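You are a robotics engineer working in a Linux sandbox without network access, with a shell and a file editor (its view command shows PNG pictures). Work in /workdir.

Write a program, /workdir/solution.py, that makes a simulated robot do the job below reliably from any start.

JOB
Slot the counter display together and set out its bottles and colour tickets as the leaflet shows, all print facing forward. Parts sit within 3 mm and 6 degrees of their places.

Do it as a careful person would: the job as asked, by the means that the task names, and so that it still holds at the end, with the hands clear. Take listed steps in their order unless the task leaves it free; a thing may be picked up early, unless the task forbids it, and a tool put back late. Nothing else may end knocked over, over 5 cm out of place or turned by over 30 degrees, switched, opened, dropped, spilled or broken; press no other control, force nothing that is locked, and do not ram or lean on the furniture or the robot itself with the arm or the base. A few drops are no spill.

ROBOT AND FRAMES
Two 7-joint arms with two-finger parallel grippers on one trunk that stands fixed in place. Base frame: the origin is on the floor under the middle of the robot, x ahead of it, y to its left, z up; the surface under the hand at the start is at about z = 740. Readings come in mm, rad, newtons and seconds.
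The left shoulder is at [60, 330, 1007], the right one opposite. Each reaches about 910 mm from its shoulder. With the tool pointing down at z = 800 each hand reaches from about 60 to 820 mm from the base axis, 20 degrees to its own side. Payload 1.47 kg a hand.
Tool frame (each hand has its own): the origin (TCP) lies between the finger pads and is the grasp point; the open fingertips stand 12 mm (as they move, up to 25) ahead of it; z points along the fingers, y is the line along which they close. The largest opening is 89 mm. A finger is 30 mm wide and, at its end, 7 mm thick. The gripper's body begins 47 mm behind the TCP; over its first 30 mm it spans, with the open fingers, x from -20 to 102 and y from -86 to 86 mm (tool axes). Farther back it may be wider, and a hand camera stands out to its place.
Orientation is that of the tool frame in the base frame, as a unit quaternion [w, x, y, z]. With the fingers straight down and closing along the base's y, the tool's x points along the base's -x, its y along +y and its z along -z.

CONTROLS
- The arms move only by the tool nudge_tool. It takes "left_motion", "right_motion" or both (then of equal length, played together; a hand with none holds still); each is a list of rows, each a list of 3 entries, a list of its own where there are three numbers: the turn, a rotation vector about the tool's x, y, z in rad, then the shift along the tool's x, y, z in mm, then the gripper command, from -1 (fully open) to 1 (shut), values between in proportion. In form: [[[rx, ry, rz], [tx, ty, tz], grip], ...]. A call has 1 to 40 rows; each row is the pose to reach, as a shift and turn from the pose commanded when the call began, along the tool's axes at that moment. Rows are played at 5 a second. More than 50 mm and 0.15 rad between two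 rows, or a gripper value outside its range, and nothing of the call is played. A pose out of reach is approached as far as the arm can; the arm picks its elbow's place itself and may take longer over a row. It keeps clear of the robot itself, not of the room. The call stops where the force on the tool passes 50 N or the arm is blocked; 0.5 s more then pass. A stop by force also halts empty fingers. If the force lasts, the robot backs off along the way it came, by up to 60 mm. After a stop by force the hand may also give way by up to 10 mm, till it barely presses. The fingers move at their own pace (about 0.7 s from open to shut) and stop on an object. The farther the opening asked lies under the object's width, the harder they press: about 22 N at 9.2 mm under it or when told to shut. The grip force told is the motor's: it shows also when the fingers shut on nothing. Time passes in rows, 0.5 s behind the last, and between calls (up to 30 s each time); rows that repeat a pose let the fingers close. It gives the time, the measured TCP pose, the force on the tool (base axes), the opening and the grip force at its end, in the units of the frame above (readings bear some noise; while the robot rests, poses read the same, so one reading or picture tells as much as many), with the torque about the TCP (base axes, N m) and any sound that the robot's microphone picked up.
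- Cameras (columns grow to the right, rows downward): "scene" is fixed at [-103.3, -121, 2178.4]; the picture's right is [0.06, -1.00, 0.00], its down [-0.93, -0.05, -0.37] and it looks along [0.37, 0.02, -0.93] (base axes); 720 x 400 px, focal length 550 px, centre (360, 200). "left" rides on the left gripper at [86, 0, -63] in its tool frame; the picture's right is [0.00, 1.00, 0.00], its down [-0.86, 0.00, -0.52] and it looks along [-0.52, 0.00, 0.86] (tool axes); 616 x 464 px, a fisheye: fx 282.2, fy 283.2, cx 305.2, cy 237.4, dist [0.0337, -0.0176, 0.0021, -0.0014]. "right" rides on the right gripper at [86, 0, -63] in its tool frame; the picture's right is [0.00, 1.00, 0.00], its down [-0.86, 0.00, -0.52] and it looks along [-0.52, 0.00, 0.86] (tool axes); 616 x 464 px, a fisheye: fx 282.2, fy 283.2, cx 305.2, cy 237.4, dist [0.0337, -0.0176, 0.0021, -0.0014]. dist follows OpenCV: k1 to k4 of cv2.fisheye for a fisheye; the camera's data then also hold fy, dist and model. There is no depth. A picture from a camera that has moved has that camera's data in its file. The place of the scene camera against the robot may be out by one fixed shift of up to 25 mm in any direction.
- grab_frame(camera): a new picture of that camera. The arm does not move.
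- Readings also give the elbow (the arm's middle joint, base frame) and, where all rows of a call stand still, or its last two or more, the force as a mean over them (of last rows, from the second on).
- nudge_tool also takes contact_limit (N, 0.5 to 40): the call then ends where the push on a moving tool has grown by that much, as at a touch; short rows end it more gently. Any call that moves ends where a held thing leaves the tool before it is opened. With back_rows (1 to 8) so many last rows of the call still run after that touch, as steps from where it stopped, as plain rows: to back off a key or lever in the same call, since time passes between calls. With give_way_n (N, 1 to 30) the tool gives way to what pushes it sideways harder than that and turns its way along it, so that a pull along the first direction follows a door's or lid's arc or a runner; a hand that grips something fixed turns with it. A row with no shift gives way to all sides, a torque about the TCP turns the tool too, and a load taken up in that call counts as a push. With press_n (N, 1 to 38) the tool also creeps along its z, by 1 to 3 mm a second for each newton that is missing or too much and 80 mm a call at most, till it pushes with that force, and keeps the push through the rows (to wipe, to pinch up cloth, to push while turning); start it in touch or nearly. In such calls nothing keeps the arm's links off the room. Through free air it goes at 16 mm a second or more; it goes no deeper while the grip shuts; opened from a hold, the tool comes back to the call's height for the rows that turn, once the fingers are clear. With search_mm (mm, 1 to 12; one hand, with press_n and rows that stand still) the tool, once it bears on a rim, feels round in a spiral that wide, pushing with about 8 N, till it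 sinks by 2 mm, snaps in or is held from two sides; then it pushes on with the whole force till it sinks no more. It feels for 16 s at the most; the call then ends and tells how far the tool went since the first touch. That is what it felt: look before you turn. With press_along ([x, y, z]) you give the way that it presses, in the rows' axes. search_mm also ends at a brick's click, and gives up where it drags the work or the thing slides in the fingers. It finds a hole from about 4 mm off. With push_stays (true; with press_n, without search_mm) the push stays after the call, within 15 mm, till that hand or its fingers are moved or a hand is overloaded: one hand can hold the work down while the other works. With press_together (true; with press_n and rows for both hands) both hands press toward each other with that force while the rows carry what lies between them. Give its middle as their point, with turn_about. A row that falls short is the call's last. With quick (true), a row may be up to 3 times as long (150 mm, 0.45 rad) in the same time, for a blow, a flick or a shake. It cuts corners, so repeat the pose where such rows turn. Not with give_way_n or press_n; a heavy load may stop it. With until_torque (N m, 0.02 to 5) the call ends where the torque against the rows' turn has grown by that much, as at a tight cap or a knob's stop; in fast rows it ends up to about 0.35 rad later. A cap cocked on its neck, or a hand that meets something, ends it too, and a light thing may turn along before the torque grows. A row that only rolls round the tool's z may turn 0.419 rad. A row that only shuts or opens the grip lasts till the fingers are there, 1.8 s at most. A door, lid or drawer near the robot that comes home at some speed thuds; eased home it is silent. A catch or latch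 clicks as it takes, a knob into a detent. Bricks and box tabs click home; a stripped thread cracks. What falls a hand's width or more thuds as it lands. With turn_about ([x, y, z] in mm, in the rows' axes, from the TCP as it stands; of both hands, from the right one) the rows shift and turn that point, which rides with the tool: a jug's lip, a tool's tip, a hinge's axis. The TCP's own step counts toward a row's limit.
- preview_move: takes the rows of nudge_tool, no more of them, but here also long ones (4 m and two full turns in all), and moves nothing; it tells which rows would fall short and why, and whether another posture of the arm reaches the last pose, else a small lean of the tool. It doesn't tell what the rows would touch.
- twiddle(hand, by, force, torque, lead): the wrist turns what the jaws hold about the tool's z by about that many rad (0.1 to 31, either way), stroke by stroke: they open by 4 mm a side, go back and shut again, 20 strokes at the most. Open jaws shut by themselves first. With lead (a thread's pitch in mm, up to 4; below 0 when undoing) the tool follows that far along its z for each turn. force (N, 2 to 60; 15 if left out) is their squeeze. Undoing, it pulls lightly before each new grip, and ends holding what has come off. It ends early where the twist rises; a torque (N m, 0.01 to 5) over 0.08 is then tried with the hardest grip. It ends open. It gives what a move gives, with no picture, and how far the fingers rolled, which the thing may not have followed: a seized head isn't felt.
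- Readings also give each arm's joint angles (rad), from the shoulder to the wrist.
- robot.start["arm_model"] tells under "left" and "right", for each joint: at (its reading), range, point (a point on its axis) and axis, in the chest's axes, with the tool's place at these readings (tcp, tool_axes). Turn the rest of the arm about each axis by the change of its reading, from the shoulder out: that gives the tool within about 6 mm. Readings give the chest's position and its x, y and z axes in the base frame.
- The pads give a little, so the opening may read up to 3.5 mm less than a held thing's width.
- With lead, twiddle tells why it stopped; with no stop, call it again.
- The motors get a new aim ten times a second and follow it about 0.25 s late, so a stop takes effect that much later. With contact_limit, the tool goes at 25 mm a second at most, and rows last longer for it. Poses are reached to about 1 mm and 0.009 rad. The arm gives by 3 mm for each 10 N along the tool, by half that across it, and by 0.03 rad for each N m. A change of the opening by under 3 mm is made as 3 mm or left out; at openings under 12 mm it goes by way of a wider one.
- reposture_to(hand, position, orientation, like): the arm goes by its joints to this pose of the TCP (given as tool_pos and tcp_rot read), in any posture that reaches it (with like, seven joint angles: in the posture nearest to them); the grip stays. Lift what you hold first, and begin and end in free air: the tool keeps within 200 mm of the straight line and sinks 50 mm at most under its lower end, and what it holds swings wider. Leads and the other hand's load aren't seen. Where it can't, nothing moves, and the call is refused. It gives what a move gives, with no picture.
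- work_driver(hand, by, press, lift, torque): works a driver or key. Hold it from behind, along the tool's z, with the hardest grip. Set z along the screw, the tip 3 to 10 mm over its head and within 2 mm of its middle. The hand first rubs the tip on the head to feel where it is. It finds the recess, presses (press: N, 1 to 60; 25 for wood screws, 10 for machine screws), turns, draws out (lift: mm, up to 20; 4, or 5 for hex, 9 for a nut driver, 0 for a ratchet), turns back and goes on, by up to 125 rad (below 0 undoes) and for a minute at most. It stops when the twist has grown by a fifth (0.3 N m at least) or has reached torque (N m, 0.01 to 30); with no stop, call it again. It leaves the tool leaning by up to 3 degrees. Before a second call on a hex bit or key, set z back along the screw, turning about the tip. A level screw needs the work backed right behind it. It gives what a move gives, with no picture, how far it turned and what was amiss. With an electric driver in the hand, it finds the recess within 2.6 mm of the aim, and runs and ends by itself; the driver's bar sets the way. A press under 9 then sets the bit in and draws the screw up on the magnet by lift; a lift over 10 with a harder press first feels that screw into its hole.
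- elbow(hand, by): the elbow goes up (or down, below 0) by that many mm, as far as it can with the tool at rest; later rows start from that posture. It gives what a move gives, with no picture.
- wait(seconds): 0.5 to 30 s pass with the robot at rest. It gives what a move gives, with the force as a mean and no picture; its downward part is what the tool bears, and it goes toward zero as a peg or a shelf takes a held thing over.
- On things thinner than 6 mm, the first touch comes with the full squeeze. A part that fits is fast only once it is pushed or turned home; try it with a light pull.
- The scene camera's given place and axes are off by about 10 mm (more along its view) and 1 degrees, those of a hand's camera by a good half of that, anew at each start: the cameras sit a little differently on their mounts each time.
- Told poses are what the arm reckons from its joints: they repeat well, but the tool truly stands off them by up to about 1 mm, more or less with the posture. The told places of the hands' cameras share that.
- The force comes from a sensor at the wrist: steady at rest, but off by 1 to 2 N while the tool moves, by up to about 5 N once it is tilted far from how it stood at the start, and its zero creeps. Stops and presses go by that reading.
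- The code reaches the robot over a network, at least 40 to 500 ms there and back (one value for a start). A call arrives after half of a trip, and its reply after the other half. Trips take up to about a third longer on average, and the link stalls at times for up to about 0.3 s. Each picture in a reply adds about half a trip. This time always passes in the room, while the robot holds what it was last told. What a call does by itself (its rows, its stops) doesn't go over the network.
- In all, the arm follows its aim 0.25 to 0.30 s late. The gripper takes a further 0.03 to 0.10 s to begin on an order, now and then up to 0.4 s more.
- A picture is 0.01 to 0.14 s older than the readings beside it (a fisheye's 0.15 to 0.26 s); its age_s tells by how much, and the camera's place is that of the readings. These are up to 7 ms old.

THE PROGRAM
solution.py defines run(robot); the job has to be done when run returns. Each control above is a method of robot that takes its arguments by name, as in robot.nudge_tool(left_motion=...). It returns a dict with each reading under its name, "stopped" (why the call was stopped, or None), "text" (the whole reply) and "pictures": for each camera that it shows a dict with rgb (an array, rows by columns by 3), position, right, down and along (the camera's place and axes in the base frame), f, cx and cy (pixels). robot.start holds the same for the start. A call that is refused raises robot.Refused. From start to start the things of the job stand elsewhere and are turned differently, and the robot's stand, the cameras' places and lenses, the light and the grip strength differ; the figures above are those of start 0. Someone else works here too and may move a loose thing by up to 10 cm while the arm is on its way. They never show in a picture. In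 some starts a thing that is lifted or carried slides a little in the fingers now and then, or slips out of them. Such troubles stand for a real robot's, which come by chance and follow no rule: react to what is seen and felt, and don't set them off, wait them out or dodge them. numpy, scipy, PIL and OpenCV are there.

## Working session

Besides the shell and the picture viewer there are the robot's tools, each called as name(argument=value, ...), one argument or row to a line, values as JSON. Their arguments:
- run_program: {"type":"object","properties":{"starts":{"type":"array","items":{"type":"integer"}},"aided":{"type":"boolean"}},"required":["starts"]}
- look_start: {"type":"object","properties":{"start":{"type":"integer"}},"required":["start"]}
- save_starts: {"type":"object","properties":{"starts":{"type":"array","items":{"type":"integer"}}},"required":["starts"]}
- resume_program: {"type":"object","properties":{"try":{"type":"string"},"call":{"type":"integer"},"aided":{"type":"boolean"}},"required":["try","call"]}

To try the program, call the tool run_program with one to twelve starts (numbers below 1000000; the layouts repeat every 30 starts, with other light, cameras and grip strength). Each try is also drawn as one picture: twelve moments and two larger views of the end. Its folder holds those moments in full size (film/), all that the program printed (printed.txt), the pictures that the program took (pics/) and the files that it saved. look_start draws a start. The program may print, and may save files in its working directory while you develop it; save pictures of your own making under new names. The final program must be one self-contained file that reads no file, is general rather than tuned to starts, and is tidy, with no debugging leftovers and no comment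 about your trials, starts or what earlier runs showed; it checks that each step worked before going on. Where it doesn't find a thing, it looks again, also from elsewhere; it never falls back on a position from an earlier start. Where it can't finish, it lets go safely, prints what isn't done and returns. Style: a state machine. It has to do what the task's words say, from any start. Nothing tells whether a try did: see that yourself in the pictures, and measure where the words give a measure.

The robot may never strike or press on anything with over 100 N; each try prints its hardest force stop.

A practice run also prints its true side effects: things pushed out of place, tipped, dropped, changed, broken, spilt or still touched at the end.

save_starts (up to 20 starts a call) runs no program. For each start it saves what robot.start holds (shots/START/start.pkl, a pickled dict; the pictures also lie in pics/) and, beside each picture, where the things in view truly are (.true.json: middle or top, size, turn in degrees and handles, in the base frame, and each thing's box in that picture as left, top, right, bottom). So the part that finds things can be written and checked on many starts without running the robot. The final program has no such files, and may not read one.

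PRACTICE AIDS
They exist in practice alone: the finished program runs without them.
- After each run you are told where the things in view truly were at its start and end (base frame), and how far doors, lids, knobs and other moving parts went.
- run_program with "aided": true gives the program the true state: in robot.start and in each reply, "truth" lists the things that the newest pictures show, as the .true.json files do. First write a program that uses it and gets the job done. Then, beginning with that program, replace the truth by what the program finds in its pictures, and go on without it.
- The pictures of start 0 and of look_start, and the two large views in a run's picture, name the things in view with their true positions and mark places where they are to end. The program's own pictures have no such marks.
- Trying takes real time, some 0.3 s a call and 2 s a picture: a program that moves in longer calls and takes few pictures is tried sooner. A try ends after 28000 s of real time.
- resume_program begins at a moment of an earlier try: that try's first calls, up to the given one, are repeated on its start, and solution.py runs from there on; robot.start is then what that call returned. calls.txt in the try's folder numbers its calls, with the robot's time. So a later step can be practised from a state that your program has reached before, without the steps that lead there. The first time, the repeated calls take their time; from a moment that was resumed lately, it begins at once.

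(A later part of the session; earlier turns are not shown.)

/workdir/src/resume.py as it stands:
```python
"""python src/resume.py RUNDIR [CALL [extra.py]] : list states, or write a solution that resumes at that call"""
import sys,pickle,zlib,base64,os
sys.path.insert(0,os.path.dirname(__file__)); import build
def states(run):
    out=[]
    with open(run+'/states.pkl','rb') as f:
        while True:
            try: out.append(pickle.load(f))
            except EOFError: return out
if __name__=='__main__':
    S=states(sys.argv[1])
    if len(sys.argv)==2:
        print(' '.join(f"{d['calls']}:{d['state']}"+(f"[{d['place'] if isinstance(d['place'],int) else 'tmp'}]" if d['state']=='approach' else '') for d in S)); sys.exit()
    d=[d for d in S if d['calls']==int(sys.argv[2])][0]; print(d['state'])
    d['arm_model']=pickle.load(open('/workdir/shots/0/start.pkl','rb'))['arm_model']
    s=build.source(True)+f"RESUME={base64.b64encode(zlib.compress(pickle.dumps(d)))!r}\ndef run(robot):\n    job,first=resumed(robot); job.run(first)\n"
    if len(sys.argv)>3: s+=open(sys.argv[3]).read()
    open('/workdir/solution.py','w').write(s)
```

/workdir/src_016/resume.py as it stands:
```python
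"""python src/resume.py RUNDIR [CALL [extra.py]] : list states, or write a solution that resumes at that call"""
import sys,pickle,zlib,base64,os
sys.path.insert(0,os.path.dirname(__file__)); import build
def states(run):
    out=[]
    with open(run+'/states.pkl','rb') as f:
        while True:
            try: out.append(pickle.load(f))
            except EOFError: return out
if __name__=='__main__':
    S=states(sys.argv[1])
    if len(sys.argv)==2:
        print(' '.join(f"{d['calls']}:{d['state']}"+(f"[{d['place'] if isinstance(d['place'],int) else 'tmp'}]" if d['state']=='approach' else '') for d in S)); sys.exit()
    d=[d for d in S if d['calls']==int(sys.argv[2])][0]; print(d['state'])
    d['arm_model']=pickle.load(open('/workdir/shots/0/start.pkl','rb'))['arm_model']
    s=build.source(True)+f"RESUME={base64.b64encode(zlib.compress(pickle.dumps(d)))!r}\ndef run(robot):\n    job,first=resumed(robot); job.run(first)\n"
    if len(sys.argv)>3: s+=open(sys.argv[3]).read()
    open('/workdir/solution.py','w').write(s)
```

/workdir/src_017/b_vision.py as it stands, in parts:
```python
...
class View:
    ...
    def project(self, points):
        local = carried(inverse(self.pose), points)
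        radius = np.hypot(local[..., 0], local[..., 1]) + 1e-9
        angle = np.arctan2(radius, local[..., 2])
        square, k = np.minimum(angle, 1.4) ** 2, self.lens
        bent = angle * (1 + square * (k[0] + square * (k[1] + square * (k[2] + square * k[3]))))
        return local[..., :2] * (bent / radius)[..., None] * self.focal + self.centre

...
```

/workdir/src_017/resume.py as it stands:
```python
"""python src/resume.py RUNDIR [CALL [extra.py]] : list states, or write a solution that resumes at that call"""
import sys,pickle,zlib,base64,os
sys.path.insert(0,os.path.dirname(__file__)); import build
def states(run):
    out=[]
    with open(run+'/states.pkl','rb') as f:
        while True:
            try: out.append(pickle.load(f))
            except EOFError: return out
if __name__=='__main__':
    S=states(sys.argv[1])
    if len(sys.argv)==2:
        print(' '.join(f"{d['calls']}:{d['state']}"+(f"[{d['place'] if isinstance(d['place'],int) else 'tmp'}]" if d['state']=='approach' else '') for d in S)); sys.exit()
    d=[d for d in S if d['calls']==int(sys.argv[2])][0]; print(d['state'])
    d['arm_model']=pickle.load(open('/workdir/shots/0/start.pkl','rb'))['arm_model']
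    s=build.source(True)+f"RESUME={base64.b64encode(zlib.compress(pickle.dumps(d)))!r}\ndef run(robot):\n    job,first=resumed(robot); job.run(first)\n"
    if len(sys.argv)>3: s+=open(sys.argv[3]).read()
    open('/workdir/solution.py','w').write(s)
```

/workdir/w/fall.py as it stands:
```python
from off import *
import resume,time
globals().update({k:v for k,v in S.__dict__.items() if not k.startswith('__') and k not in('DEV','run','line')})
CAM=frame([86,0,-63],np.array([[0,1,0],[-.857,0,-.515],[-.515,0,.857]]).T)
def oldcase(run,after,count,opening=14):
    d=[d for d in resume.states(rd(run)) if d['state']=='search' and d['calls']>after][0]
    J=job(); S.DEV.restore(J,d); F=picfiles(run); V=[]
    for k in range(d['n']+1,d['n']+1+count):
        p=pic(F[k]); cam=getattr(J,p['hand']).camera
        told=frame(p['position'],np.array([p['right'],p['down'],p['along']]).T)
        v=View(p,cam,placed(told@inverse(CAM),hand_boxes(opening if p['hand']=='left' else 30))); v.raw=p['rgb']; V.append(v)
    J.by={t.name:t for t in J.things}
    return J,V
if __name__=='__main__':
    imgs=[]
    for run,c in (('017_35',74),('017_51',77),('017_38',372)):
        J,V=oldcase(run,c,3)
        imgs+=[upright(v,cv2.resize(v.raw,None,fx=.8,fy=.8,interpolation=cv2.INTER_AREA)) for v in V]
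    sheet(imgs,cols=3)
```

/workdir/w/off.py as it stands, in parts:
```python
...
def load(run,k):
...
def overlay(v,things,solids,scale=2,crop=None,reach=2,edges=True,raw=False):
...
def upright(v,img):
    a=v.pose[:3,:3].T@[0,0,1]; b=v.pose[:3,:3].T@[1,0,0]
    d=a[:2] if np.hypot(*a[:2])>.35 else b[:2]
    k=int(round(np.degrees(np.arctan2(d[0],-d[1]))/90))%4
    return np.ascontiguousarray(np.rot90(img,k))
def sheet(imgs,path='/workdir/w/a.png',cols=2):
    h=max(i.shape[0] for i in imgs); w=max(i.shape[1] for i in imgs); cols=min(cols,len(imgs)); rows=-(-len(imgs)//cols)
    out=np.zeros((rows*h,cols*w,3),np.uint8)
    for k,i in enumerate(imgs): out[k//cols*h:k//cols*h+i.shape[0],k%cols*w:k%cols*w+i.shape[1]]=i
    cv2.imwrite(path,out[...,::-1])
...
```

run_program(
  starts=[60,62,64,67,70,66,69,72,71,73,74,75],
  aided=true,
)

```text
start 60: the program ran to its end; ended at 357 s after 157 calls; force stops 0; side effects: none; picture: runs/018_start60/film.png
truly, at the start (base frame, mm): stepped side panel middle [552.0, -175.0, 819.0], turned -90.0 degrees; stepped side panel middle [552.0, -221.0, 819.0], turned -90.0 degrees; tall header sign middle [625.0, 285.0, 828.0], turned -90.0 degrees; low front sign middle [590.0, 285.0, 770.0], turned -90.0 degrees; cross rail middle [552.0, 285.0, 764.0], turned -90.0 degrees; cross rail middle [514.0, 285.0, 764.0], turned -90.0 degrees; cream display tier middle [448.0, 285.0, 754.0], turned -90.0 degrees; small dummy bottle middle [436.0, -205.0, 800.0], turned 144.0 degrees; small dummy bottle middle [358.0, -181.0, 800.0], turned -90.0 degrees; small dummy bottle middle [499.0, -267.0, 800.0], turned 12.0 degrees; small dummy bottle middle [334.0, -17.0, 800.0], turned 128.0 degrees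; gold display tier middle [366.0, 285.0, 754.0], turned -90.0 degrees; tall dummy bottle middle [409.0, -408.0, 812.0], turned -12.0 degrees; tall dummy bottle middle [626.0, -328.0, 812.0], turned -16.0 degrees; tall dummy bottle middle [490.0, -390.0, 812.0], turned 96.0 degrees; tall dummy bottle middle [348.0, -301.0, 812.0], turned -115.0 degrees
truly, at the end (base frame, mm): stepped side panel middle [552.0, -59.0, 769.0], turned -19.0 degrees; stepped side panel middle [551.0, -221.0, 819.0], turned -90.0 degrees; tall header sign middle [625.0, 285.0, 828.0], turned -90.0 degrees; low front sign middle [590.0, 285.0, 770.0], turned -90.0 degrees; cross rail middle [552.0, 285.0, 764.0], turned -90.0 degrees; cross rail middle [514.0, 285.0, 764.0], turned -90.0 degrees; cream display tier middle [448.0, 285.0, 754.0], turned -90.0 degrees; small dummy bottle middle [436.0, -205.0, 800.0], turned 144.0 degrees; small dummy bottle middle [358.0, -181.0, 800.0], turned -90.0 degrees; small dummy bottle middle [499.0, -267.0, 800.0], turned 12.0 degrees; small dummy bottle middle [334.0, -17.0, 800.0], turned 128.0 degrees; gold display tier middle [366.0, 285.0, 754.0], turned -90.0 degrees; tall dummy bottle middle [409.0, -408.0, 812.0], turned -12.0 degrees; tall dummy bottle middle [626.0, -328.0, 812.0], turned -16.0 degrees; tall dummy bottle middle [490.0, -390.0, 812.0], turned 96.0 degrees; tall dummy bottle middle [348.0, -301.0, 812.0], turned -115.0 degrees
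not done: left side panel, right side panel, middle rail, rear rail, front sign, header sign, cream tier, gold tier, tall amber bottle, tall blue bottle, tall white bottle, tall black bottle, small amber bottle, small blue bottle, small white bottle, small black bottle, amber ticket, blue ticket, white ticket, black ticket

start 62: the program ran to its end; ended at 368 s after 153 calls; force stops 0; side effects: none; picture: runs/018_start62/film.png
truly, at the start (base frame, mm): stepped side panel middle [702.0, -175.0, 819.0], turned -90.0 degrees; stepped side panel middle [702.0, -221.0, 819.0], turned -90.0 degrees; tall header sign middle [775.0, 285.0, 828.0], turned -90.0 degrees; low front sign middle [740.0, 285.0, 770.0], turned -90.0 degrees; cross rail middle [702.0, 285.0, 764.0], turned -90.0 degrees; cross rail middle [664.0, 285.0, 764.0], turned -90.0 degrees; cream display tier middle [598.0, 285.0, 754.0], turned -90.0 degrees; small dummy bottle middle [574.0, -181.0, 800.0], turned -90.0 degrees; small dummy bottle middle [508.0, -181.0, 800.0], turned -90.0 degrees; small dummy bottle middle [615.0, -263.0, 800.0], turned -69.0 degrees; small dummy bottle middle [570.0, -415.0, 800.0], turned -113.0 degrees; gold display tier middle [502.0, 365.0, 754.0], turned -97.0 degrees; tall dummy bottle middle [528.0, -272.0, 812.0], turned -68.0 degrees; tall dummy bottle middle [707.0, -298.0, 812.0], turned 57.0 degrees; tall dummy bottle middle [471.0, -53.0, 812.0], turned 135.0 degrees; tall dummy bottle middle [767.0, -415.0, 812.0], turned -156.0 degrees
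truly, at the end (base frame, mm): stepped side panel middle [692.0, 71.0, 769.0], turned 32.0 degrees; stepped side panel middle [693.0, -141.0, 819.0], turned -90.0 degrees; tall header sign middle [775.0, 285.0, 828.0], turned -90.0 degrees; low front sign middle [740.0, 285.0, 770.0], turned -90.0 degrees; cross rail middle [702.0, 285.0, 764.0], turned -90.0 degrees; cross rail middle [664.0, 285.0, 764.0], turned -90.0 degrees; cream display tier middle [598.0, 285.0, 754.0], turned -90.0 degrees; small dummy bottle middle [574.0, -181.0, 800.0], turned -90.0 degrees; small dummy bottle middle [508.0, -181.0, 800.0], turned -90.0 degrees; small dummy bottle middle [615.0, -263.0, 800.0], turned -69.0 degrees; small dummy bottle middle [570.0, -415.0, 800.0], turned -113.0 degrees; gold display tier middle [502.0, 365.0, 754.0], turned -97.0 degrees; tall dummy bottle middle [528.0, -272.0, 812.0], turned -68.0 degrees; tall dummy bottle middle [707.0, -298.0, 812.0], turned 57.0 degrees; tall dummy bottle middle [471.0, -53.0, 812.0], turned 135.0 degrees; tall dummy bottle middle [767.0, -415.0, 812.0], turned -156.0 degrees
not done: left side panel, right side panel, middle rail, rear rail, front sign, header sign, cream tier, gold tier, tall amber bottle, tall blue bottle, tall white bottle, tall black bottle, small amber bottle, small blue bottle, small white bottle, small black bottle, amber ticket, blue ticket, white ticket, black ticket

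start 64: the program ran to its end; ended at 346 s after 172 calls; force stops 0; side effects: none; picture: runs/018_start64/film.png
truly, at the start (base frame, mm): stepped side panel middle [552.0, -75.0, 819.0], turned -90.0 degrees; stepped side panel middle [552.0, -121.0, 819.0], turned -90.0 degrees; tall header sign middle [625.0, 385.0, 828.0], turned -90.0 degrees; low front sign middle [590.0, 385.0, 770.0], turned -90.0 degrees; cross rail middle [552.0, 385.0, 764.0], turned -90.0 degrees; cross rail middle [514.0, 385.0, 764.0], turned -90.0 degrees; cream display tier middle [448.0, 385.0, 754.0], turned -90.0 degrees; small dummy bottle middle [424.0, -81.0, 800.0], turned -90.0 degrees; small dummy bottle middle [358.0, -81.0, 800.0], turned -90.0 degrees; small dummy bottle middle [329.0, 77.0, 800.0], turned -96.0 degrees; small dummy bottle middle [317.0, -217.0, 800.0], turned 57.0 degrees; gold display tier middle [330.0, 394.0, 754.0], turned -90.0 degrees; tall dummy bottle middle [460.0, -296.0, 812.0], turned -117.0 degrees; tall dummy bottle middle [624.0, -239.0, 812.0], turned -102.0 degrees; tall dummy bottle middle [523.0, -170.0, 812.0], turned -150.0 degrees; tall dummy bottle middle [609.0, -321.0, 812.0], turned 53.0 degrees
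truly, at the end (base frame, mm): stepped side panel middle [540.0, 21.0, 837.0], turned -90.0 degrees; stepped side panel middle [553.0, -189.0, 757.0], turned 90.0 degrees; tall header sign middle [625.0, 385.0, 828.0], turned -90.0 degrees; low front sign middle [590.0, 385.0, 770.0], turned -90.0 degrees; cross rail middle [552.0, 385.0, 764.0], turned -90.0 degrees; cross rail middle [514.0, 385.0, 764.0], turned -90.0 degrees; cream display tier middle [448.0, 385.0, 754.0], turned -90.0 degrees; small dummy bottle middle [424.0, -81.0, 800.0], turned -90.0 degrees; small dummy bottle middle [358.0, -81.0, 800.0], turned -90.0 degrees; small dummy bottle middle [329.0, 77.0, 800.0], turned -96.0 degrees; small dummy bottle middle [317.0, -217.0, 800.0], turned 57.0 degrees; gold display tier middle [330.0, 394.0, 754.0], turned -90.0 degrees; tall dummy bottle middle [460.0, -296.0, 812.0], turned -117.0 degrees; tall dummy bottle middle [679.0, -316.0, 758.0], turned 178.0 degrees; tall dummy bottle middle [527.0, -251.0, 766.0], turned -176.0 degrees; tall dummy bottle middle [641.0, -409.0, 759.0], turned -179.0 degrees
not done: left side panel, right side panel, middle rail, rear rail, front sign, header sign, cream tier, gold tier, tall amber bottle, tall blue bottle, tall white bottle, tall black bottle, small amber bottle, small blue bottle, small white bottle, small black bottle, amber ticket, blue ticket, white ticket, black ticket

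start 67: the program ran to its end; ended at 333 s after 176 calls; force stops 0; side effects: none; picture: runs/018_start67/film.png
truly, at the start (base frame, mm): stepped side panel middle [502.0, -75.0, 819.0], turned -90.0 degrees; stepped side panel middle [502.0, -121.0, 819.0], turned -90.0 degrees; tall header sign middle [575.0, 385.0, 828.0], turned -90.0 degrees; low front sign middle [540.0, 385.0, 770.0], turned -90.0 degrees; cross rail middle [502.0, 385.0, 764.0], turned -90.0 degrees; cross rail middle [464.0, 385.0, 764.0], turned -90.0 degrees; cream display tier middle [398.0, 385.0, 754.0], turned -90.0 degrees; small dummy bottle middle [374.0, -81.0, 800.0], turned -90.0 degrees; small dummy bottle middle [308.0, -81.0, 800.0], turned -90.0 degrees; small dummy bottle middle [288.0, 82.0, 800.0], turned -79.0 degrees; small dummy bottle middle [358.0, -193.0, 800.0], turned -10.0 degrees; gold display tier middle [316.0, 385.0, 754.0], turned -90.0 degrees; tall dummy bottle middle [358.0, -301.0, 812.0], turned 92.0 degrees; tall dummy bottle middle [566.0, -172.0, 812.0], turned -117.0 degrees; tall dummy bottle middle [296.0, -222.0, 812.0], turned 88.0 degrees; tall dummy bottle middle [515.0, -261.0, 812.0], turned 27.0 degrees
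truly, at the end (base frame, mm): stepped side panel middle [492.0, 207.0, 825.0], turned -90.0 degrees; stepped side panel middle [501.0, -31.0, 770.0], turned -90.0 degrees; tall header sign middle [575.0, 385.0, 828.0], turned -90.0 degrees; low front sign middle [540.0, 385.0, 770.0], turned -90.0 degrees; cross rail middle [502.0, 385.0, 764.0], turned -90.0 degrees; cross rail middle [464.0, 385.0, 764.0], turned -90.0 degrees; cream display tier middle [398.0, 385.0, 754.0], turned -90.0 degrees; small dummy bottle middle [374.0, -81.0, 800.0], turned -90.0 degrees; small dummy bottle middle [308.0, -81.0, 800.0], turned -90.0 degrees; small dummy bottle middle [288.0, 82.0, 800.0], turned -79.0 degrees; small dummy bottle middle [358.0, -193.0, 800.0], turned -10.0 degrees; gold display tier middle [316.0, 385.0, 754.0], turned -90.0 degrees; tall dummy bottle middle [358.0, -301.0, 812.0], turned 92.0 degrees; tall dummy bottle middle [566.0, -172.0, 812.0], turned -117.0 degrees; tall dummy bottle middle [296.0, -222.0, 812.0], turned 88.0 degrees; tall dummy bottle middle [515.0, -261.0, 812.0], turned 27.0 degrees
not done: right side panel, middle rail, rear rail, front sign, header sign, cream tier, gold tier, tall amber bottle, tall blue bottle, tall white bottle, tall black bottle, small amber bottle, small blue bottle, small white bottle, small black bottle, amber ticket, blue ticket, white ticket, black ticket

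start 70: the program ran to its end; ended at 386 s after 154 calls; force stops 0; side effects: none; picture: runs/018_start70/film.png
truly, at the start (base frame, mm): stepped side panel middle [652.0, -25.0, 819.0], turned -90.0 degrees; stepped side panel middle [652.0, -71.0, 819.0], turned -90.0 degrees; tall header sign middle [725.0, 435.0, 828.0], turned -90.0 degrees; low front sign middle [690.0, 435.0, 770.0], turned -90.0 degrees; cross rail middle [652.0, 435.0, 764.0], turned -90.0 degrees; cross rail middle [614.0, 435.0, 764.0], turned -90.0 degrees; cream display tier middle [548.0, 435.0, 754.0], turned -90.0 degrees; small dummy bottle middle [524.0, -31.0, 800.0], turned -90.0 degrees; small dummy bottle middle [476.0, -33.0, 800.0], turned 3.0 degrees; small dummy bottle middle [472.0, -87.0, 800.0], turned 47.0 degrees; small dummy bottle middle [508.0, -258.0, 800.0], turned -47.0 degrees; gold display tier middle [466.0, 435.0, 754.0], turned -90.0 degrees; tall dummy bottle middle [741.0, -260.0, 812.0], turned -87.0 degrees; tall dummy bottle middle [722.0, -198.0, 812.0], turned -161.0 degrees; tall dummy bottle middle [593.0, -256.0, 812.0], turned 44.0 degrees; tall dummy bottle middle [500.0, -192.0, 812.0], turned 14.0 degrees
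truly, at the end (base frame, mm): stepped side panel middle [647.0, 207.0, 769.0], turned 11.0 degrees; stepped side panel middle [653.0, 12.0, 769.0], turned -90.0 degrees; tall header sign middle [725.0, 435.0, 828.0], turned -90.0 degrees; low front sign middle [690.0, 435.0, 770.0], turned -90.0 degrees; cross rail middle [652.0, 435.0, 764.0], turned -90.0 degrees; cross rail middle [614.0, 435.0, 764.0], turned -90.0 degrees; cream display tier middle [548.0, 435.0, 754.0], turned -90.0 degrees; small dummy bottle middle [524.0, -31.0, 800.0], turned -90.0 degrees; small dummy bottle middle [476.0, -33.0, 800.0], turned 4.0 degrees; small dummy bottle middle [472.0, -87.0, 800.0], turned 47.0 degrees; small dummy bottle middle [508.0, -258.0, 800.0], turned -47.0 degrees; gold display tier middle [466.0, 435.0, 754.0], turned -90.0 degrees; tall dummy bottle middle [741.0, -260.0, 812.0], turned -87.0 degrees; tall dummy bottle middle [722.0, -198.0, 812.0], turned -161.0 degrees; tall dummy bottle middle [593.0, -256.0, 812.0], turned 44.0 degrees; tall dummy bottle middle [500.0, -192.0, 812.0], turned 14.0 degrees
not done: left side panel, right side panel, middle rail, rear rail, front sign, header sign, cream tier, gold tier, tall amber bottle, tall blue bottle, tall white bottle, tall black bottle, small amber bottle, small blue bottle, small white bottle, small black bottle, amber ticket, blue ticket, white ticket, black ticket

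start 66: the program ran to its end; ended at 305 s after 143 calls; force stops 0; side effects: none; picture: runs/018_start66/film.png
truly, at the start (base frame, mm): stepped side panel middle [602.0, -25.0, 819.0], turned -90.0 degrees; stepped side panel middle [602.0, -71.0, 819.0], turned -90.0 degrees; tall header sign middle [676.0, 435.0, 828.0], turned -90.0 degrees; low front sign middle [640.0, 435.0, 770.0], turned -90.0 degrees; cross rail middle [602.0, 435.0, 764.0], turned -90.0 degrees; cross rail middle [564.0, 435.0, 764.0], turned -90.0 degrees; cream display tier middle [498.0, 435.0, 754.0], turned -90.0 degrees; small dummy bottle middle [474.0, -31.0, 800.0], turned -90.0 degrees; small dummy bottle middle [408.0, -31.0, 800.0], turned -90.0 degrees; small dummy bottle middle [671.0, -261.0, 800.0], turned -71.0 degrees; small dummy bottle middle [505.0, -249.0, 800.0], turned -139.0 degrees; gold display tier middle [372.0, 215.0, 754.0], turned -87.0 degrees; tall dummy bottle middle [610.0, -227.0, 812.0], turned 31.0 degrees; tall dummy bottle middle [684.0, -115.0, 812.0], turned 62.0 degrees; tall dummy bottle middle [373.0, -155.0, 812.0], turned 57.0 degrees; tall dummy bottle middle [407.0, -220.0, 812.0], turned -157.0 degrees
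truly, at the end (base frame, mm): stepped side panel middle [601.0, -49.0, 821.0], turned -90.0 degrees; stepped side panel middle [602.0, -78.0, 819.0], turned -90.0 degrees; tall header sign middle [676.0, 435.0, 828.0], turned -90.0 degrees; low front sign middle [640.0, 435.0, 770.0], turned -90.0 degrees; cross rail middle [602.0, 435.0, 764.0], turned -90.0 degrees; cross rail middle [564.0, 435.0, 764.0], turned -90.0 degrees; cream display tier middle [498.0, 435.0, 754.0], turned -90.0 degrees; small dummy bottle middle [474.0, -31.0, 800.0], turned -90.0 degrees; small dummy bottle middle [408.0, -31.0, 800.0], turned -90.0 degrees; small dummy bottle middle [671.0, -261.0, 800.0], turned -71.0 degrees; small dummy bottle middle [505.0, -249.0, 800.0], turned -139.0 degrees; gold display tier middle [372.0, 215.0, 754.0], turned -87.0 degrees; tall dummy bottle middle [610.0, -227.0, 812.0], turned 31.0 degrees; tall dummy bottle middle [684.0, -115.0, 812.0], turned 62.0 degrees; tall dummy bottle middle [373.0, -155.0, 812.0], turned 57.0 degrees; tall dummy bottle middle [407.0, -220.0, 812.0], turned -157.0 degrees
not done: left side panel, right side panel, middle rail, rear rail, front sign, header sign, cream tier, gold tier, tall amber bottle, tall blue bottle, tall white bottle, tall black bottle, small amber bottle, small blue bottle, small white bottle, small black bottle, amber ticket, blue ticket, white ticket, black ticket

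start 69: the program ran to its end; ended at 772 s after 393 calls; force stops 0; side effects: none; picture: runs/018_start69/film.png
truly, at the start (base frame, mm): stepped side panel middle [502.0, -225.0, 819.0], turned -90.0 degrees; stepped side panel middle [502.0, -271.0, 819.0], turned -90.0 degrees; tall header sign middle [575.0, 235.0, 828.0], turned -90.0 degrees; low front sign middle [540.0, 235.0, 770.0], turned -90.0 degrees; cross rail middle [502.0, 235.0, 764.0], turned -90.0 degrees; cross rail middle [464.0, 235.0, 764.0], turned -90.0 degrees; cream display tier middle [398.0, 235.0, 754.0], turned -90.0 degrees; small dummy bottle middle [374.0, -231.0, 800.0], turned -90.0 degrees; small dummy bottle middle [298.0, -276.0, 800.0], turned 93.0 degrees; small dummy bottle middle [348.0, -436.0, 800.0], turned 94.0 degrees; small dummy bottle middle [446.0, -421.0, 800.0], turned -79.0 degrees; gold display tier middle [311.0, 323.0, 754.0], turned 95.0 degrees; tall dummy bottle middle [564.0, -423.0, 812.0], turned 169.0 degrees; tall dummy bottle middle [542.0, -343.0, 812.0], turned -90.0 degrees; tall dummy bottle middle [271.0, -64.0, 812.0], turned 76.0 degrees; tall dummy bottle middle [291.0, -416.0, 812.0], turned 61.0 degrees
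truly, at the end (base frame, mm): stepped side panel middle [492.0, 62.0, 825.0], turned -90.0 degrees; stepped side panel middle [492.0, -163.0, 825.0], turned -90.0 degrees; tall header sign middle [381.0, 234.0, 762.0], turned -90.0 degrees; low front sign middle [540.0, 236.0, 770.0], turned -90.0 degrees; cross rail middle [514.0, -25.0, 831.0], turned -90.0 degrees; cross rail middle [474.0, -53.0, 792.0], turned -89.0 degrees; cream display tier middle [398.0, 235.0, 754.0], turned -90.0 degrees; small dummy bottle middle [374.0, -231.0, 800.0], turned -90.0 degrees; small dummy bottle middle [298.0, -276.0, 800.0], turned 93.0 degrees; small dummy bottle middle [348.0, -436.0, 800.0], turned 94.0 degrees; small dummy bottle middle [446.0, -421.0, 800.0], turned -79.0 degrees; gold display tier middle [311.0, 323.0, 754.0], turned 95.0 degrees; tall dummy bottle middle [564.0, -423.0, 812.0], turned 169.0 degrees; tall dummy bottle middle [542.0, -343.0, 812.0], turned -90.0 degrees; tall dummy bottle middle [271.0, -64.0, 812.0], turned 76.0 degrees; tall dummy bottle middle [291.0, -416.0, 812.0], turned 61.0 degrees
not done: middle rail, rear rail, front sign, header sign, cream tier, gold tier, tall amber bottle, tall blue bottle, tall white bottle, tall black bottle, small amber bottle, small blue bottle, small white bottle, small black bottle, amber ticket, white ticket, black ticket

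start 72: the program ran to its end; ended at 396 s after 164 calls; force stops 0; side effects: none; picture: runs/018_start72/film.png
truly, at the start (base frame, mm): stepped side panel middle [552.0, -175.0, 819.0], turned -90.0 degrees; stepped side panel middle [552.0, -221.0, 819.0], turned -90.0 degrees; tall header sign middle [625.0, 285.0, 828.0], turned -90.0 degrees; low front sign middle [590.0, 285.0, 770.0], turned -90.0 degrees; cross rail middle [552.0, 285.0, 764.0], turned -90.0 degrees; cross rail middle [514.0, 285.0, 764.0], turned -90.0 degrees; cream display tier middle [433.0, 277.0, 754.0], turned -89.0 degrees; small dummy bottle middle [414.0, -222.0, 800.0], turned -106.0 degrees; small dummy bottle middle [404.0, 8.0, 800.0], turned -96.0 degrees; small dummy bottle middle [532.0, -274.0, 800.0], turned 49.0 degrees; small dummy bottle middle [408.0, -336.0, 800.0], turned 160.0 degrees; gold display tier middle [366.0, 285.0, 754.0], turned -90.0 degrees; tall dummy bottle middle [482.0, -345.0, 812.0], turned -157.0 degrees; tall dummy bottle middle [592.0, -293.0, 812.0], turned -90.0 degrees; tall dummy bottle middle [490.0, -423.0, 812.0], turned 141.0 degrees; tall dummy bottle middle [636.0, -359.0, 812.0], turned 118.0 degrees
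truly, at the end (base frame, mm): stepped side panel middle [550.0, -180.0, 819.0], turned -90.0 degrees; stepped side panel middle [548.0, -195.0, 819.0], turned -90.0 degrees; tall header sign middle [625.0, 285.0, 828.0], turned -90.0 degrees; low front sign middle [590.0, 285.0, 770.0], turned -90.0 degrees; cross rail middle [552.0, 285.0, 764.0], turned -90.0 degrees; cross rail middle [514.0, 285.0, 764.0], turned -90.0 degrees; cream display tier middle [433.0, 277.0, 754.0], turned -89.0 degrees; small dummy bottle middle [414.0, -222.0, 800.0], turned -106.0 degrees; small dummy bottle middle [404.0, 8.0, 800.0], turned -96.0 degrees; small dummy bottle middle [532.0, -274.0, 800.0], turned 49.0 degrees; small dummy bottle middle [408.0, -336.0, 800.0], turned 160.0 degrees; gold display tier middle [366.0, 285.0, 754.0], turned -90.0 degrees; tall dummy bottle middle [482.0, -345.0, 812.0], turned -157.0 degrees; tall dummy bottle middle [592.0, -293.0, 812.0], turned -90.0 degrees; tall dummy bottle middle [490.0, -423.0, 812.0], turned 141.0 degrees; tall dummy bottle middle [636.0, -359.0, 812.0], turned 118.0 degrees
not done: left side panel, right side panel, middle rail, rear rail, front sign, header sign, cream tier, gold tier, tall amber bottle, tall blue bottle, tall white bottle, tall black bottle, small amber bottle, small blue bottle, small white bottle, small black bottle, amber ticket, blue ticket, white ticket, black ticket

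start 71: the program ran to its end; ended at 853 s after 375 calls; force stops 0; side effects: none; picture: runs/018_start71/film.png
truly, at the start (base frame, mm): stepped side panel middle [552.0, -25.0, 819.0], turned -90.0 degrees; stepped side panel middle [552.0, -71.0, 819.0], turned -90.0 degrees; tall header sign middle [625.0, 435.0, 828.0], turned -90.0 degrees; low front sign middle [590.0, 435.0, 770.0], turned -90.0 degrees; cross rail middle [552.0, 435.0, 764.0], turned -90.0 degrees; cross rail middle [514.0, 435.0, 764.0], turned -90.0 degrees; cream display tier middle [448.0, 435.0, 754.0], turned -90.0 degrees; small dummy bottle middle [366.0, -75.0, 800.0], turned -136.0 degrees; small dummy bottle middle [359.0, -5.0, 800.0], turned 151.0 degrees; small dummy bottle middle [340.0, 69.0, 800.0], turned 93.0 degrees; small dummy bottle middle [525.0, -288.0, 800.0], turned -94.0 degrees; gold display tier middle [366.0, 435.0, 754.0], turned -90.0 degrees; tall dummy bottle middle [612.0, -274.0, 812.0], turned -77.0 degrees; tall dummy bottle middle [616.0, -169.0, 812.0], turned -5.0 degrees; tall dummy bottle middle [468.0, -233.0, 812.0], turned 77.0 degrees; tall dummy bottle middle [355.0, -187.0, 812.0], turned -25.0 degrees
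truly, at the end (base frame, mm): stepped side panel middle [547.0, 183.0, 769.0], turned -74.0 degrees; stepped side panel middle [542.0, 32.0, 825.0], turned -90.0 degrees; tall header sign middle [603.0, 431.0, 823.0], turned -94.0 degrees; low front sign middle [592.0, 435.0, 772.0], turned -90.0 degrees; cross rail middle [575.0, 263.0, 775.0], turned -89.0 degrees; cross rail middle [530.0, 159.0, 786.0], turned -85.0 degrees; cream display tier middle [477.0, 234.0, 778.0], turned -86.0 degrees; small dummy bottle middle [366.0, -75.0, 800.0], turned -136.0 degrees; small dummy bottle middle [359.0, -5.0, 800.0], turned 151.0 degrees; small dummy bottle middle [340.0, 69.0, 800.0], turned 93.0 degrees; small dummy bottle middle [525.0, -288.0, 800.0], turned -94.0 degrees; gold display tier middle [394.0, 399.0, 754.0], turned -89.0 degrees; tall dummy bottle middle [612.0, -274.0, 812.0], turned -77.0 degrees; tall dummy bottle middle [616.0, -169.0, 812.0], turned -5.0 degrees; tall dummy bottle middle [468.0, -233.0, 812.0], turned 77.0 degrees; tall dummy bottle middle [355.0, -187.0, 812.0], turned -26.0 degrees
not done: middle rail, rear rail, front sign, header sign, cream tier, gold tier, tall amber bottle, tall blue bottle, tall white bottle, tall black bottle, small amber bottle, small blue bottle, small white bottle, small black bottle, amber ticket, blue ticket, white ticket, black ticket

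start 73: the program ran to its end; ended at 313 s after 155 calls; force stops 0; side effects: none; picture: runs/018_start73/film.png
truly, at the start (base frame, mm): stepped side panel middle [652.0, -125.0, 819.0], turned -90.0 degrees; stepped side panel middle [652.0, -171.0, 819.0], turned -90.0 degrees; tall header sign middle [725.0, 335.0, 828.0], turned -90.0 degrees; low front sign middle [690.0, 335.0, 770.0], turned -90.0 degrees; cross rail middle [652.0, 335.0, 764.0], turned -90.0 degrees; cross rail middle [614.0, 335.0, 764.0], turned -90.0 degrees; cream display tier middle [544.0, 379.0, 754.0], turned -90.0 degrees; small dummy bottle middle [524.0, -131.0, 800.0], turned -90.0 degrees; small dummy bottle middle [458.0, -131.0, 800.0], turned -90.0 degrees; small dummy bottle middle [580.0, -382.0, 800.0], turned 90.0 degrees; small dummy bottle middle [441.0, -68.0, 800.0], turned -86.0 degrees; gold display tier middle [457.0, 302.0, 754.0], turned -97.0 degrees; tall dummy bottle middle [434.0, -252.0, 812.0], turned 101.0 degrees; tall dummy bottle middle [650.0, -228.0, 812.0], turned -145.0 degrees; tall dummy bottle middle [501.0, -333.0, 812.0], turned 79.0 degrees; tall dummy bottle middle [735.0, -355.0, 812.0], turned -161.0 degrees
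truly, at the end (base frame, mm): stepped side panel middle [650.0, 70.0, 769.0], turned 18.0 degrees; stepped side panel middle [651.0, -170.0, 819.0], turned -90.0 degrees; tall header sign middle [725.0, 335.0, 828.0], turned -90.0 degrees; low front sign middle [690.0, 335.0, 770.0], turned -90.0 degrees; cross rail middle [652.0, 335.0, 764.0], turned -90.0 degrees; cross rail middle [614.0, 335.0, 764.0], turned -90.0 degrees; cream display tier middle [544.0, 379.0, 754.0], turned -90.0 degrees; small dummy bottle middle [524.0, -131.0, 800.0], turned -90.0 degrees; small dummy bottle middle [458.0, -131.0, 800.0], turned -90.0 degrees; small dummy bottle middle [580.0, -382.0, 800.0], turned 90.0 degrees; small dummy bottle middle [441.0, -68.0, 800.0], turned -86.0 degrees; gold display tier middle [457.0, 302.0, 754.0], turned -97.0 degrees; tall dummy bottle middle [434.0, -252.0, 812.0], turned 101.0 degrees; tall dummy bottle middle [650.0, -228.0, 812.0], turned -145.0 degrees; tall dummy bottle middle [501.0, -333.0, 812.0], turned 79.0 degrees; tall dummy bottle middle [735.0, -355.0, 812.0], turned -161.0 degrees
not done: left side panel, right side panel, middle rail, rear rail, front sign, header sign, cream tier, gold tier, tall amber bottle, tall blue bottle, tall white bottle, tall black bottle, small amber bottle, small blue bottle, small white bottle, small black bottle, amber ticket, blue ticket, white ticket, black ticket

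start 74: the program ran to its end; ended at 1798 s after 945 calls; force stops 0; side effects: none; picture: runs/018_start74/film.png
truly, at the start (base frame, mm): stepped side panel middle [602.0, -125.0, 819.0], turned -90.0 degrees; stepped side panel middle [602.0, -171.0, 819.0], turned -90.0 degrees; tall header sign middle [675.0, 335.0, 828.0], turned -90.0 degrees; low front sign middle [640.0, 335.0, 770.0], turned -90.0 degrees; cross rail middle [602.0, 335.0, 764.0], turned -90.0 degrees; cross rail middle [564.0, 335.0, 764.0], turned -90.0 degrees; cream display tier middle [498.0, 335.0, 754.0], turned -90.0 degrees; small dummy bottle middle [474.0, -131.0, 800.0], turned -90.0 degrees; small dummy bottle middle [422.0, -106.0, 800.0], turned -10.0 degrees; small dummy bottle middle [420.0, -289.0, 800.0], turned 66.0 degrees; small dummy bottle middle [499.0, -324.0, 800.0], turned -18.0 degrees; gold display tier middle [396.0, 426.0, 754.0], turned -80.0 degrees; tall dummy bottle middle [567.0, -321.0, 812.0], turned 40.0 degrees; tall dummy bottle middle [663.0, -247.0, 812.0], turned 129.0 degrees; tall dummy bottle middle [555.0, -387.0, 812.0], turned -129.0 degrees; tall dummy bottle middle [680.0, -358.0, 812.0], turned 40.0 degrees
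truly, at the end (base frame, mm): stepped side panel middle [592.0, 157.0, 825.0], turned -90.0 degrees; stepped side panel middle [592.0, -67.0, 825.0], turned -90.0 degrees; tall header sign middle [659.0, 45.0, 930.0], turned -90.0 degrees; low front sign middle [522.0, 45.0, 790.0], turned -90.0 degrees; cross rail middle [632.0, 45.0, 820.0], turned -90.0 degrees; cross rail middle [572.0, 45.0, 784.0], turned -90.0 degrees; cream display tier middle [555.0, 45.0, 806.0], turned -90.0 degrees; small dummy bottle middle [474.0, -131.0, 800.0], turned -93.0 degrees; small dummy bottle middle [418.0, -124.0, 764.0], turned -30.0 degrees; small dummy bottle middle [420.0, -289.0, 800.0], turned 73.0 degrees; small dummy bottle middle [538.0, -303.0, 764.0], turned 19.0 degrees; gold display tier middle [615.0, 45.0, 842.0], turned -90.0 degrees; tall dummy bottle middle [605.0, -155.0, 766.0], turned 180.0 degrees; tall dummy bottle middle [615.0, 72.0, 904.0], turned 129.0 degrees; tall dummy bottle middle [615.0, 19.0, 904.0], turned -129.0 degrees; tall dummy bottle middle [615.0, -32.0, 904.0], turned 41.0 degrees
not done: tall amber bottle, small amber bottle, small blue bottle, small white bottle, small black bottle, amber ticket, blue ticket, white ticket, black ticket

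start 75: the program ran to its end; ended at 376 s after 154 calls; force stops 0; side effects: none; picture: runs/018_start75/film.png
truly, at the start (base frame, mm): stepped side panel middle [602.0, -75.0, 819.0], turned -90.0 degrees; stepped side panel middle [602.0, -121.0, 819.0], turned -90.0 degrees; tall header sign middle [675.0, 385.0, 828.0], turned -90.0 degrees; low front sign middle [640.0, 385.0, 770.0], turned -90.0 degrees; cross rail middle [602.0, 385.0, 764.0], turned -90.0 degrees; cross rail middle [564.0, 385.0, 764.0], turned -90.0 degrees; cream display tier middle [498.0, 385.0, 754.0], turned -90.0 degrees; small dummy bottle middle [474.0, -81.0, 800.0], turned -90.0 degrees; small dummy bottle middle [408.0, -81.0, 800.0], turned -90.0 degrees; small dummy bottle middle [656.0, -334.0, 800.0], turned -45.0 degrees; small dummy bottle middle [371.0, 51.0, 800.0], turned -174.0 degrees; gold display tier middle [416.0, 385.0, 754.0], turned -90.0 degrees; tall dummy bottle middle [529.0, -305.0, 812.0], turned -14.0 degrees; tall dummy bottle middle [684.0, -167.0, 812.0], turned -155.0 degrees; tall dummy bottle middle [432.0, -247.0, 812.0], turned 28.0 degrees; tall dummy bottle middle [546.0, -164.0, 812.0], turned -143.0 degrees
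truly, at the end (base frame, mm): stepped side panel middle [609.0, 203.0, 769.0], turned -14.0 degrees; stepped side panel middle [600.0, -121.0, 819.0], turned -90.0 degrees; tall header sign middle [678.0, 386.0, 828.0], turned -90.0 degrees; low front sign middle [640.0, 385.0, 770.0], turned -90.0 degrees; cross rail middle [602.0, 385.0, 764.0], turned -90.0 degrees; cross rail middle [564.0, 385.0, 764.0], turned -90.0 degrees; cream display tier middle [498.0, 385.0, 754.0], turned -90.0 degrees; small dummy bottle middle [474.0, -81.0, 800.0], turned -90.0 degrees; small dummy bottle middle [408.0, -81.0, 800.0], turned -90.0 degrees; small dummy bottle middle [656.0, -334.0, 800.0], turned -45.0 degrees; small dummy bottle middle [371.0, 51.0, 800.0], turned -174.0 degrees; gold display tier middle [416.0, 385.0, 754.0], turned -90.0 degrees; tall dummy bottle middle [529.0, -305.0, 812.0], turned -14.0 degrees; tall dummy bottle middle [684.0, -167.0, 812.0], turned -155.0 degrees; tall dummy bottle middle [432.0, -247.0, 812.0], turned 28.0 degrees; tall dummy bottle middle [546.0, -164.0, 812.0], turned -143.0 degrees
not done: left side panel, right side panel, middle rail, rear rail, front sign, header sign, cream tier, gold tier, tall amber bottle, tall blue bottle, tall white bottle, tall black bottle, small amber bottle, small blue bottle, small white bottle, small black bottle, amber ticket, blue ticket, white ticket, black ticket
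```

```bash
cd /workdir; grep -H "NOTE fall\| cal " runs/018*/log.txt | sed 's/runs.018_start//; s/.log.txt//' | cut -c1-84
```

```text
60: 132 #71 cal 0.94 8 7 [531.91  -4.22 763.93] [ 0.6  0.7 -0.6] [-0.8 -2.3 -2.2 -6.
60: 252 #112 NOTE fall f3 left side panel 5 [564. -48. 864.]
60: 348 #154 NOTE fall f5 right side panel 5 [ 563. -142.  859.]
62: 133 #63 cal 0.92 8 7 [682.42  -4.65 765.15] [-0.6  1.2  1.4] [-3.   1.4  0.6  5.
62: 257 #105 NOTE fall f3 left side panel 5 [709. 108. 856.]
62: 360 #150 NOTE fall f5 right side panel 5 [ 711. -116.  855.]
64: 131 #80 cal 0.93 8 7 [533.76  95.16 766.33] [-1.6 -0.8  0.7] [  1.    0.7   6.8 
64: 254 #127 NOTE fall f3 left side panel 5 [561. 113. 863.]
64: 339 #169 NOTE fall f5 right side panel 5 [564. -43. 862.]
66: 123 #67 cal 0.95 8 7 [582.42 145.15 765.64] [-0.5  1.4 -0.4] [-0.8  5.2  3.9 -5.
66: 234 #109 NOTE fall f3 left side panel 5 [617.  69. 869.]
66: 298 #140 NOTE fall f5 right side panel 5 [620. -76. 795.]
67: 135 #84 cal 0.95 8 7 [483.69  94.62 765.52] [-1.5  0.4 -0.5] [-1.9 -0.2  4.2 -2.
67: 326 #173 NOTE fall f7 right side panel 5 [512. -21. 857.]
69: 136 #84 cal 0.96 8 7 [483.47 -54.17 766.72] [-0.9  0.4  1.6] [-0.1 -0.9  0.5  4.
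69: 404 #214 NOTE fall f11 middle rail 5 [472. -54. 884.]
69: 501 #258 NOTE fall f13 rear rail 5 [525. -54. 935.]
69: 603 #305 NOTE fall f15 header sign 5 [464. 236. 881.]
69: 697 #351 NOTE fall f19 front sign 5 [540. 234. 890.]
70: 134 #63 cal 0.95 8 7 [632.53 145.41 765.2 ] [-0.8  3.5 -0.8] [ 2.5 -1.7  9.3  1.
70: 263 #104 NOTE fall f3 left side panel 5 [662. 226. 857.]
70: 378 #151 NOTE fall f5 right side panel 5 [663.   8. 861.]
71: 146 #72 cal 0.95 8 7 [533.58 145.5  766.06] [-0.7  0.5  0.2] [ 2.2 -5.  10.2 -5.
71: 431 #197 NOTE fall f11 middle rail 5 [522. 146. 883.]
71: 513 #233 NOTE fall f13 rear rail 5 [574. 204. 945.]
71: 580 #262 NOTE fall f15 header sign 3 [516. 436. 881.]
71: 641 #285 NOTE fall f17 front sign 3 [591. 435. 770.]
71: 736 #326 NOTE fall f19 cream tier 5 [487. 145. 866.]
71: 845 #373 NOTE fall f21 gold tier 5 [432. 330. 881.]
72: 143 #71 cal 0.96 8 7 [533.15  -5.75 766.28] [-0.8  1.   0.2] [ -8.    1.1 -17.  
72: 276 #115 NOTE fall f3 left side panel 5 [ 570. -113.  871.]
72: 387 #161 NOTE fall f5 right side panel 5 [ 561. -118.  857.]
73: 115 #65 cal 0.96 8 7 [632.13  45.64 766.22] [ 1.6  2.2 -0.5] [-2.9 -4.6 11.7  6.
73: 235 #114 NOTE fall f3 left side panel 5 [662.  95. 860.]
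73: 305 #151 NOTE fall f5 right side panel 5 [ 668. -144.  870.]
74: 120 #68 cal 0.96 8 7 [582.53  45.1  765.91] [-1.8  1.  -0.8] [  0.4  -2.   -5.  
74: 933 #510 NOTE fall f39 tall amber bottle 5 [ 586. -143.  947.]
74:1165 #646 NOTE fall f50 small amber bottle 5 [ 474. -131.  904.]
74:1247 #685 NOTE fall f52 small blue bottle 5 [498.  -5. 908.]
74:1337 #730 NOTE fall f54 small white bottle 5 [ 444. -232.  913.]
74:1429 #772 NOTE fall f56 small black bottle 5 [ 532. -150.  908.]
74:1529 #818 NOTE fall f58 amber ticket 5 [428.  36. 839.]
74:1632 #866 NOTE fall f60 blue ticket 5 [498.  72. 824.]
74:1701 #897 NOTE fall f62 white ticket 5 [422. -50. 764.]
74:1791 #942 NOTE fall f64 black ticket 5 [483. -10. 827.]
75: 140 #65 cal 0.95 8 7 [582.82  94.86 766.84] [-0.3 -0.8 -1. ] [ 4.9 10.   2.1 12.
75: 283 #114 NOTE fall f3 left side panel 5 [610. 207. 857.]
75: 367 #151 NOTE fall f5 right side panel 5 [ 620. -120.  874.]
```

```bash
cd /workdir/w; cat >> fall.py <<'E'
def cases(pattern='018'):
    out=[]
    for f in sorted(glob.glob(f'/workdir/runs/{pattern}*/f*_fall.pkl')):
        r=f.split('/')[-2]; out.append((r.replace('start',''),int(os.path.basename(f)[1:4])))
    return out
E
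cat > z2.py <<'E'
from fall import *
imgs=[]
for run,k in cases():
    J,V,T,d=load(run,k); v=V[-3]; p=d['extra']['last'].copy(); p[2]=780
    c=v.project(p); h=150 if T[0].kind!='ticket' else 110
    im=upright(v,overlay(v,[],J.solids,250/(2*h),[int(c[0])-h,int(c[1])-h,int(c[0])+h,int(c[1])+h],raw=True))
    cv2.putText(im,f'{run[4:]}/{k} {T[0].name}',(2,12),0,.42,(255,255,0),1); imgs.append(im)
sheet(imgs,cols=7)
E
python z2.py
```

```text
(no output)
```

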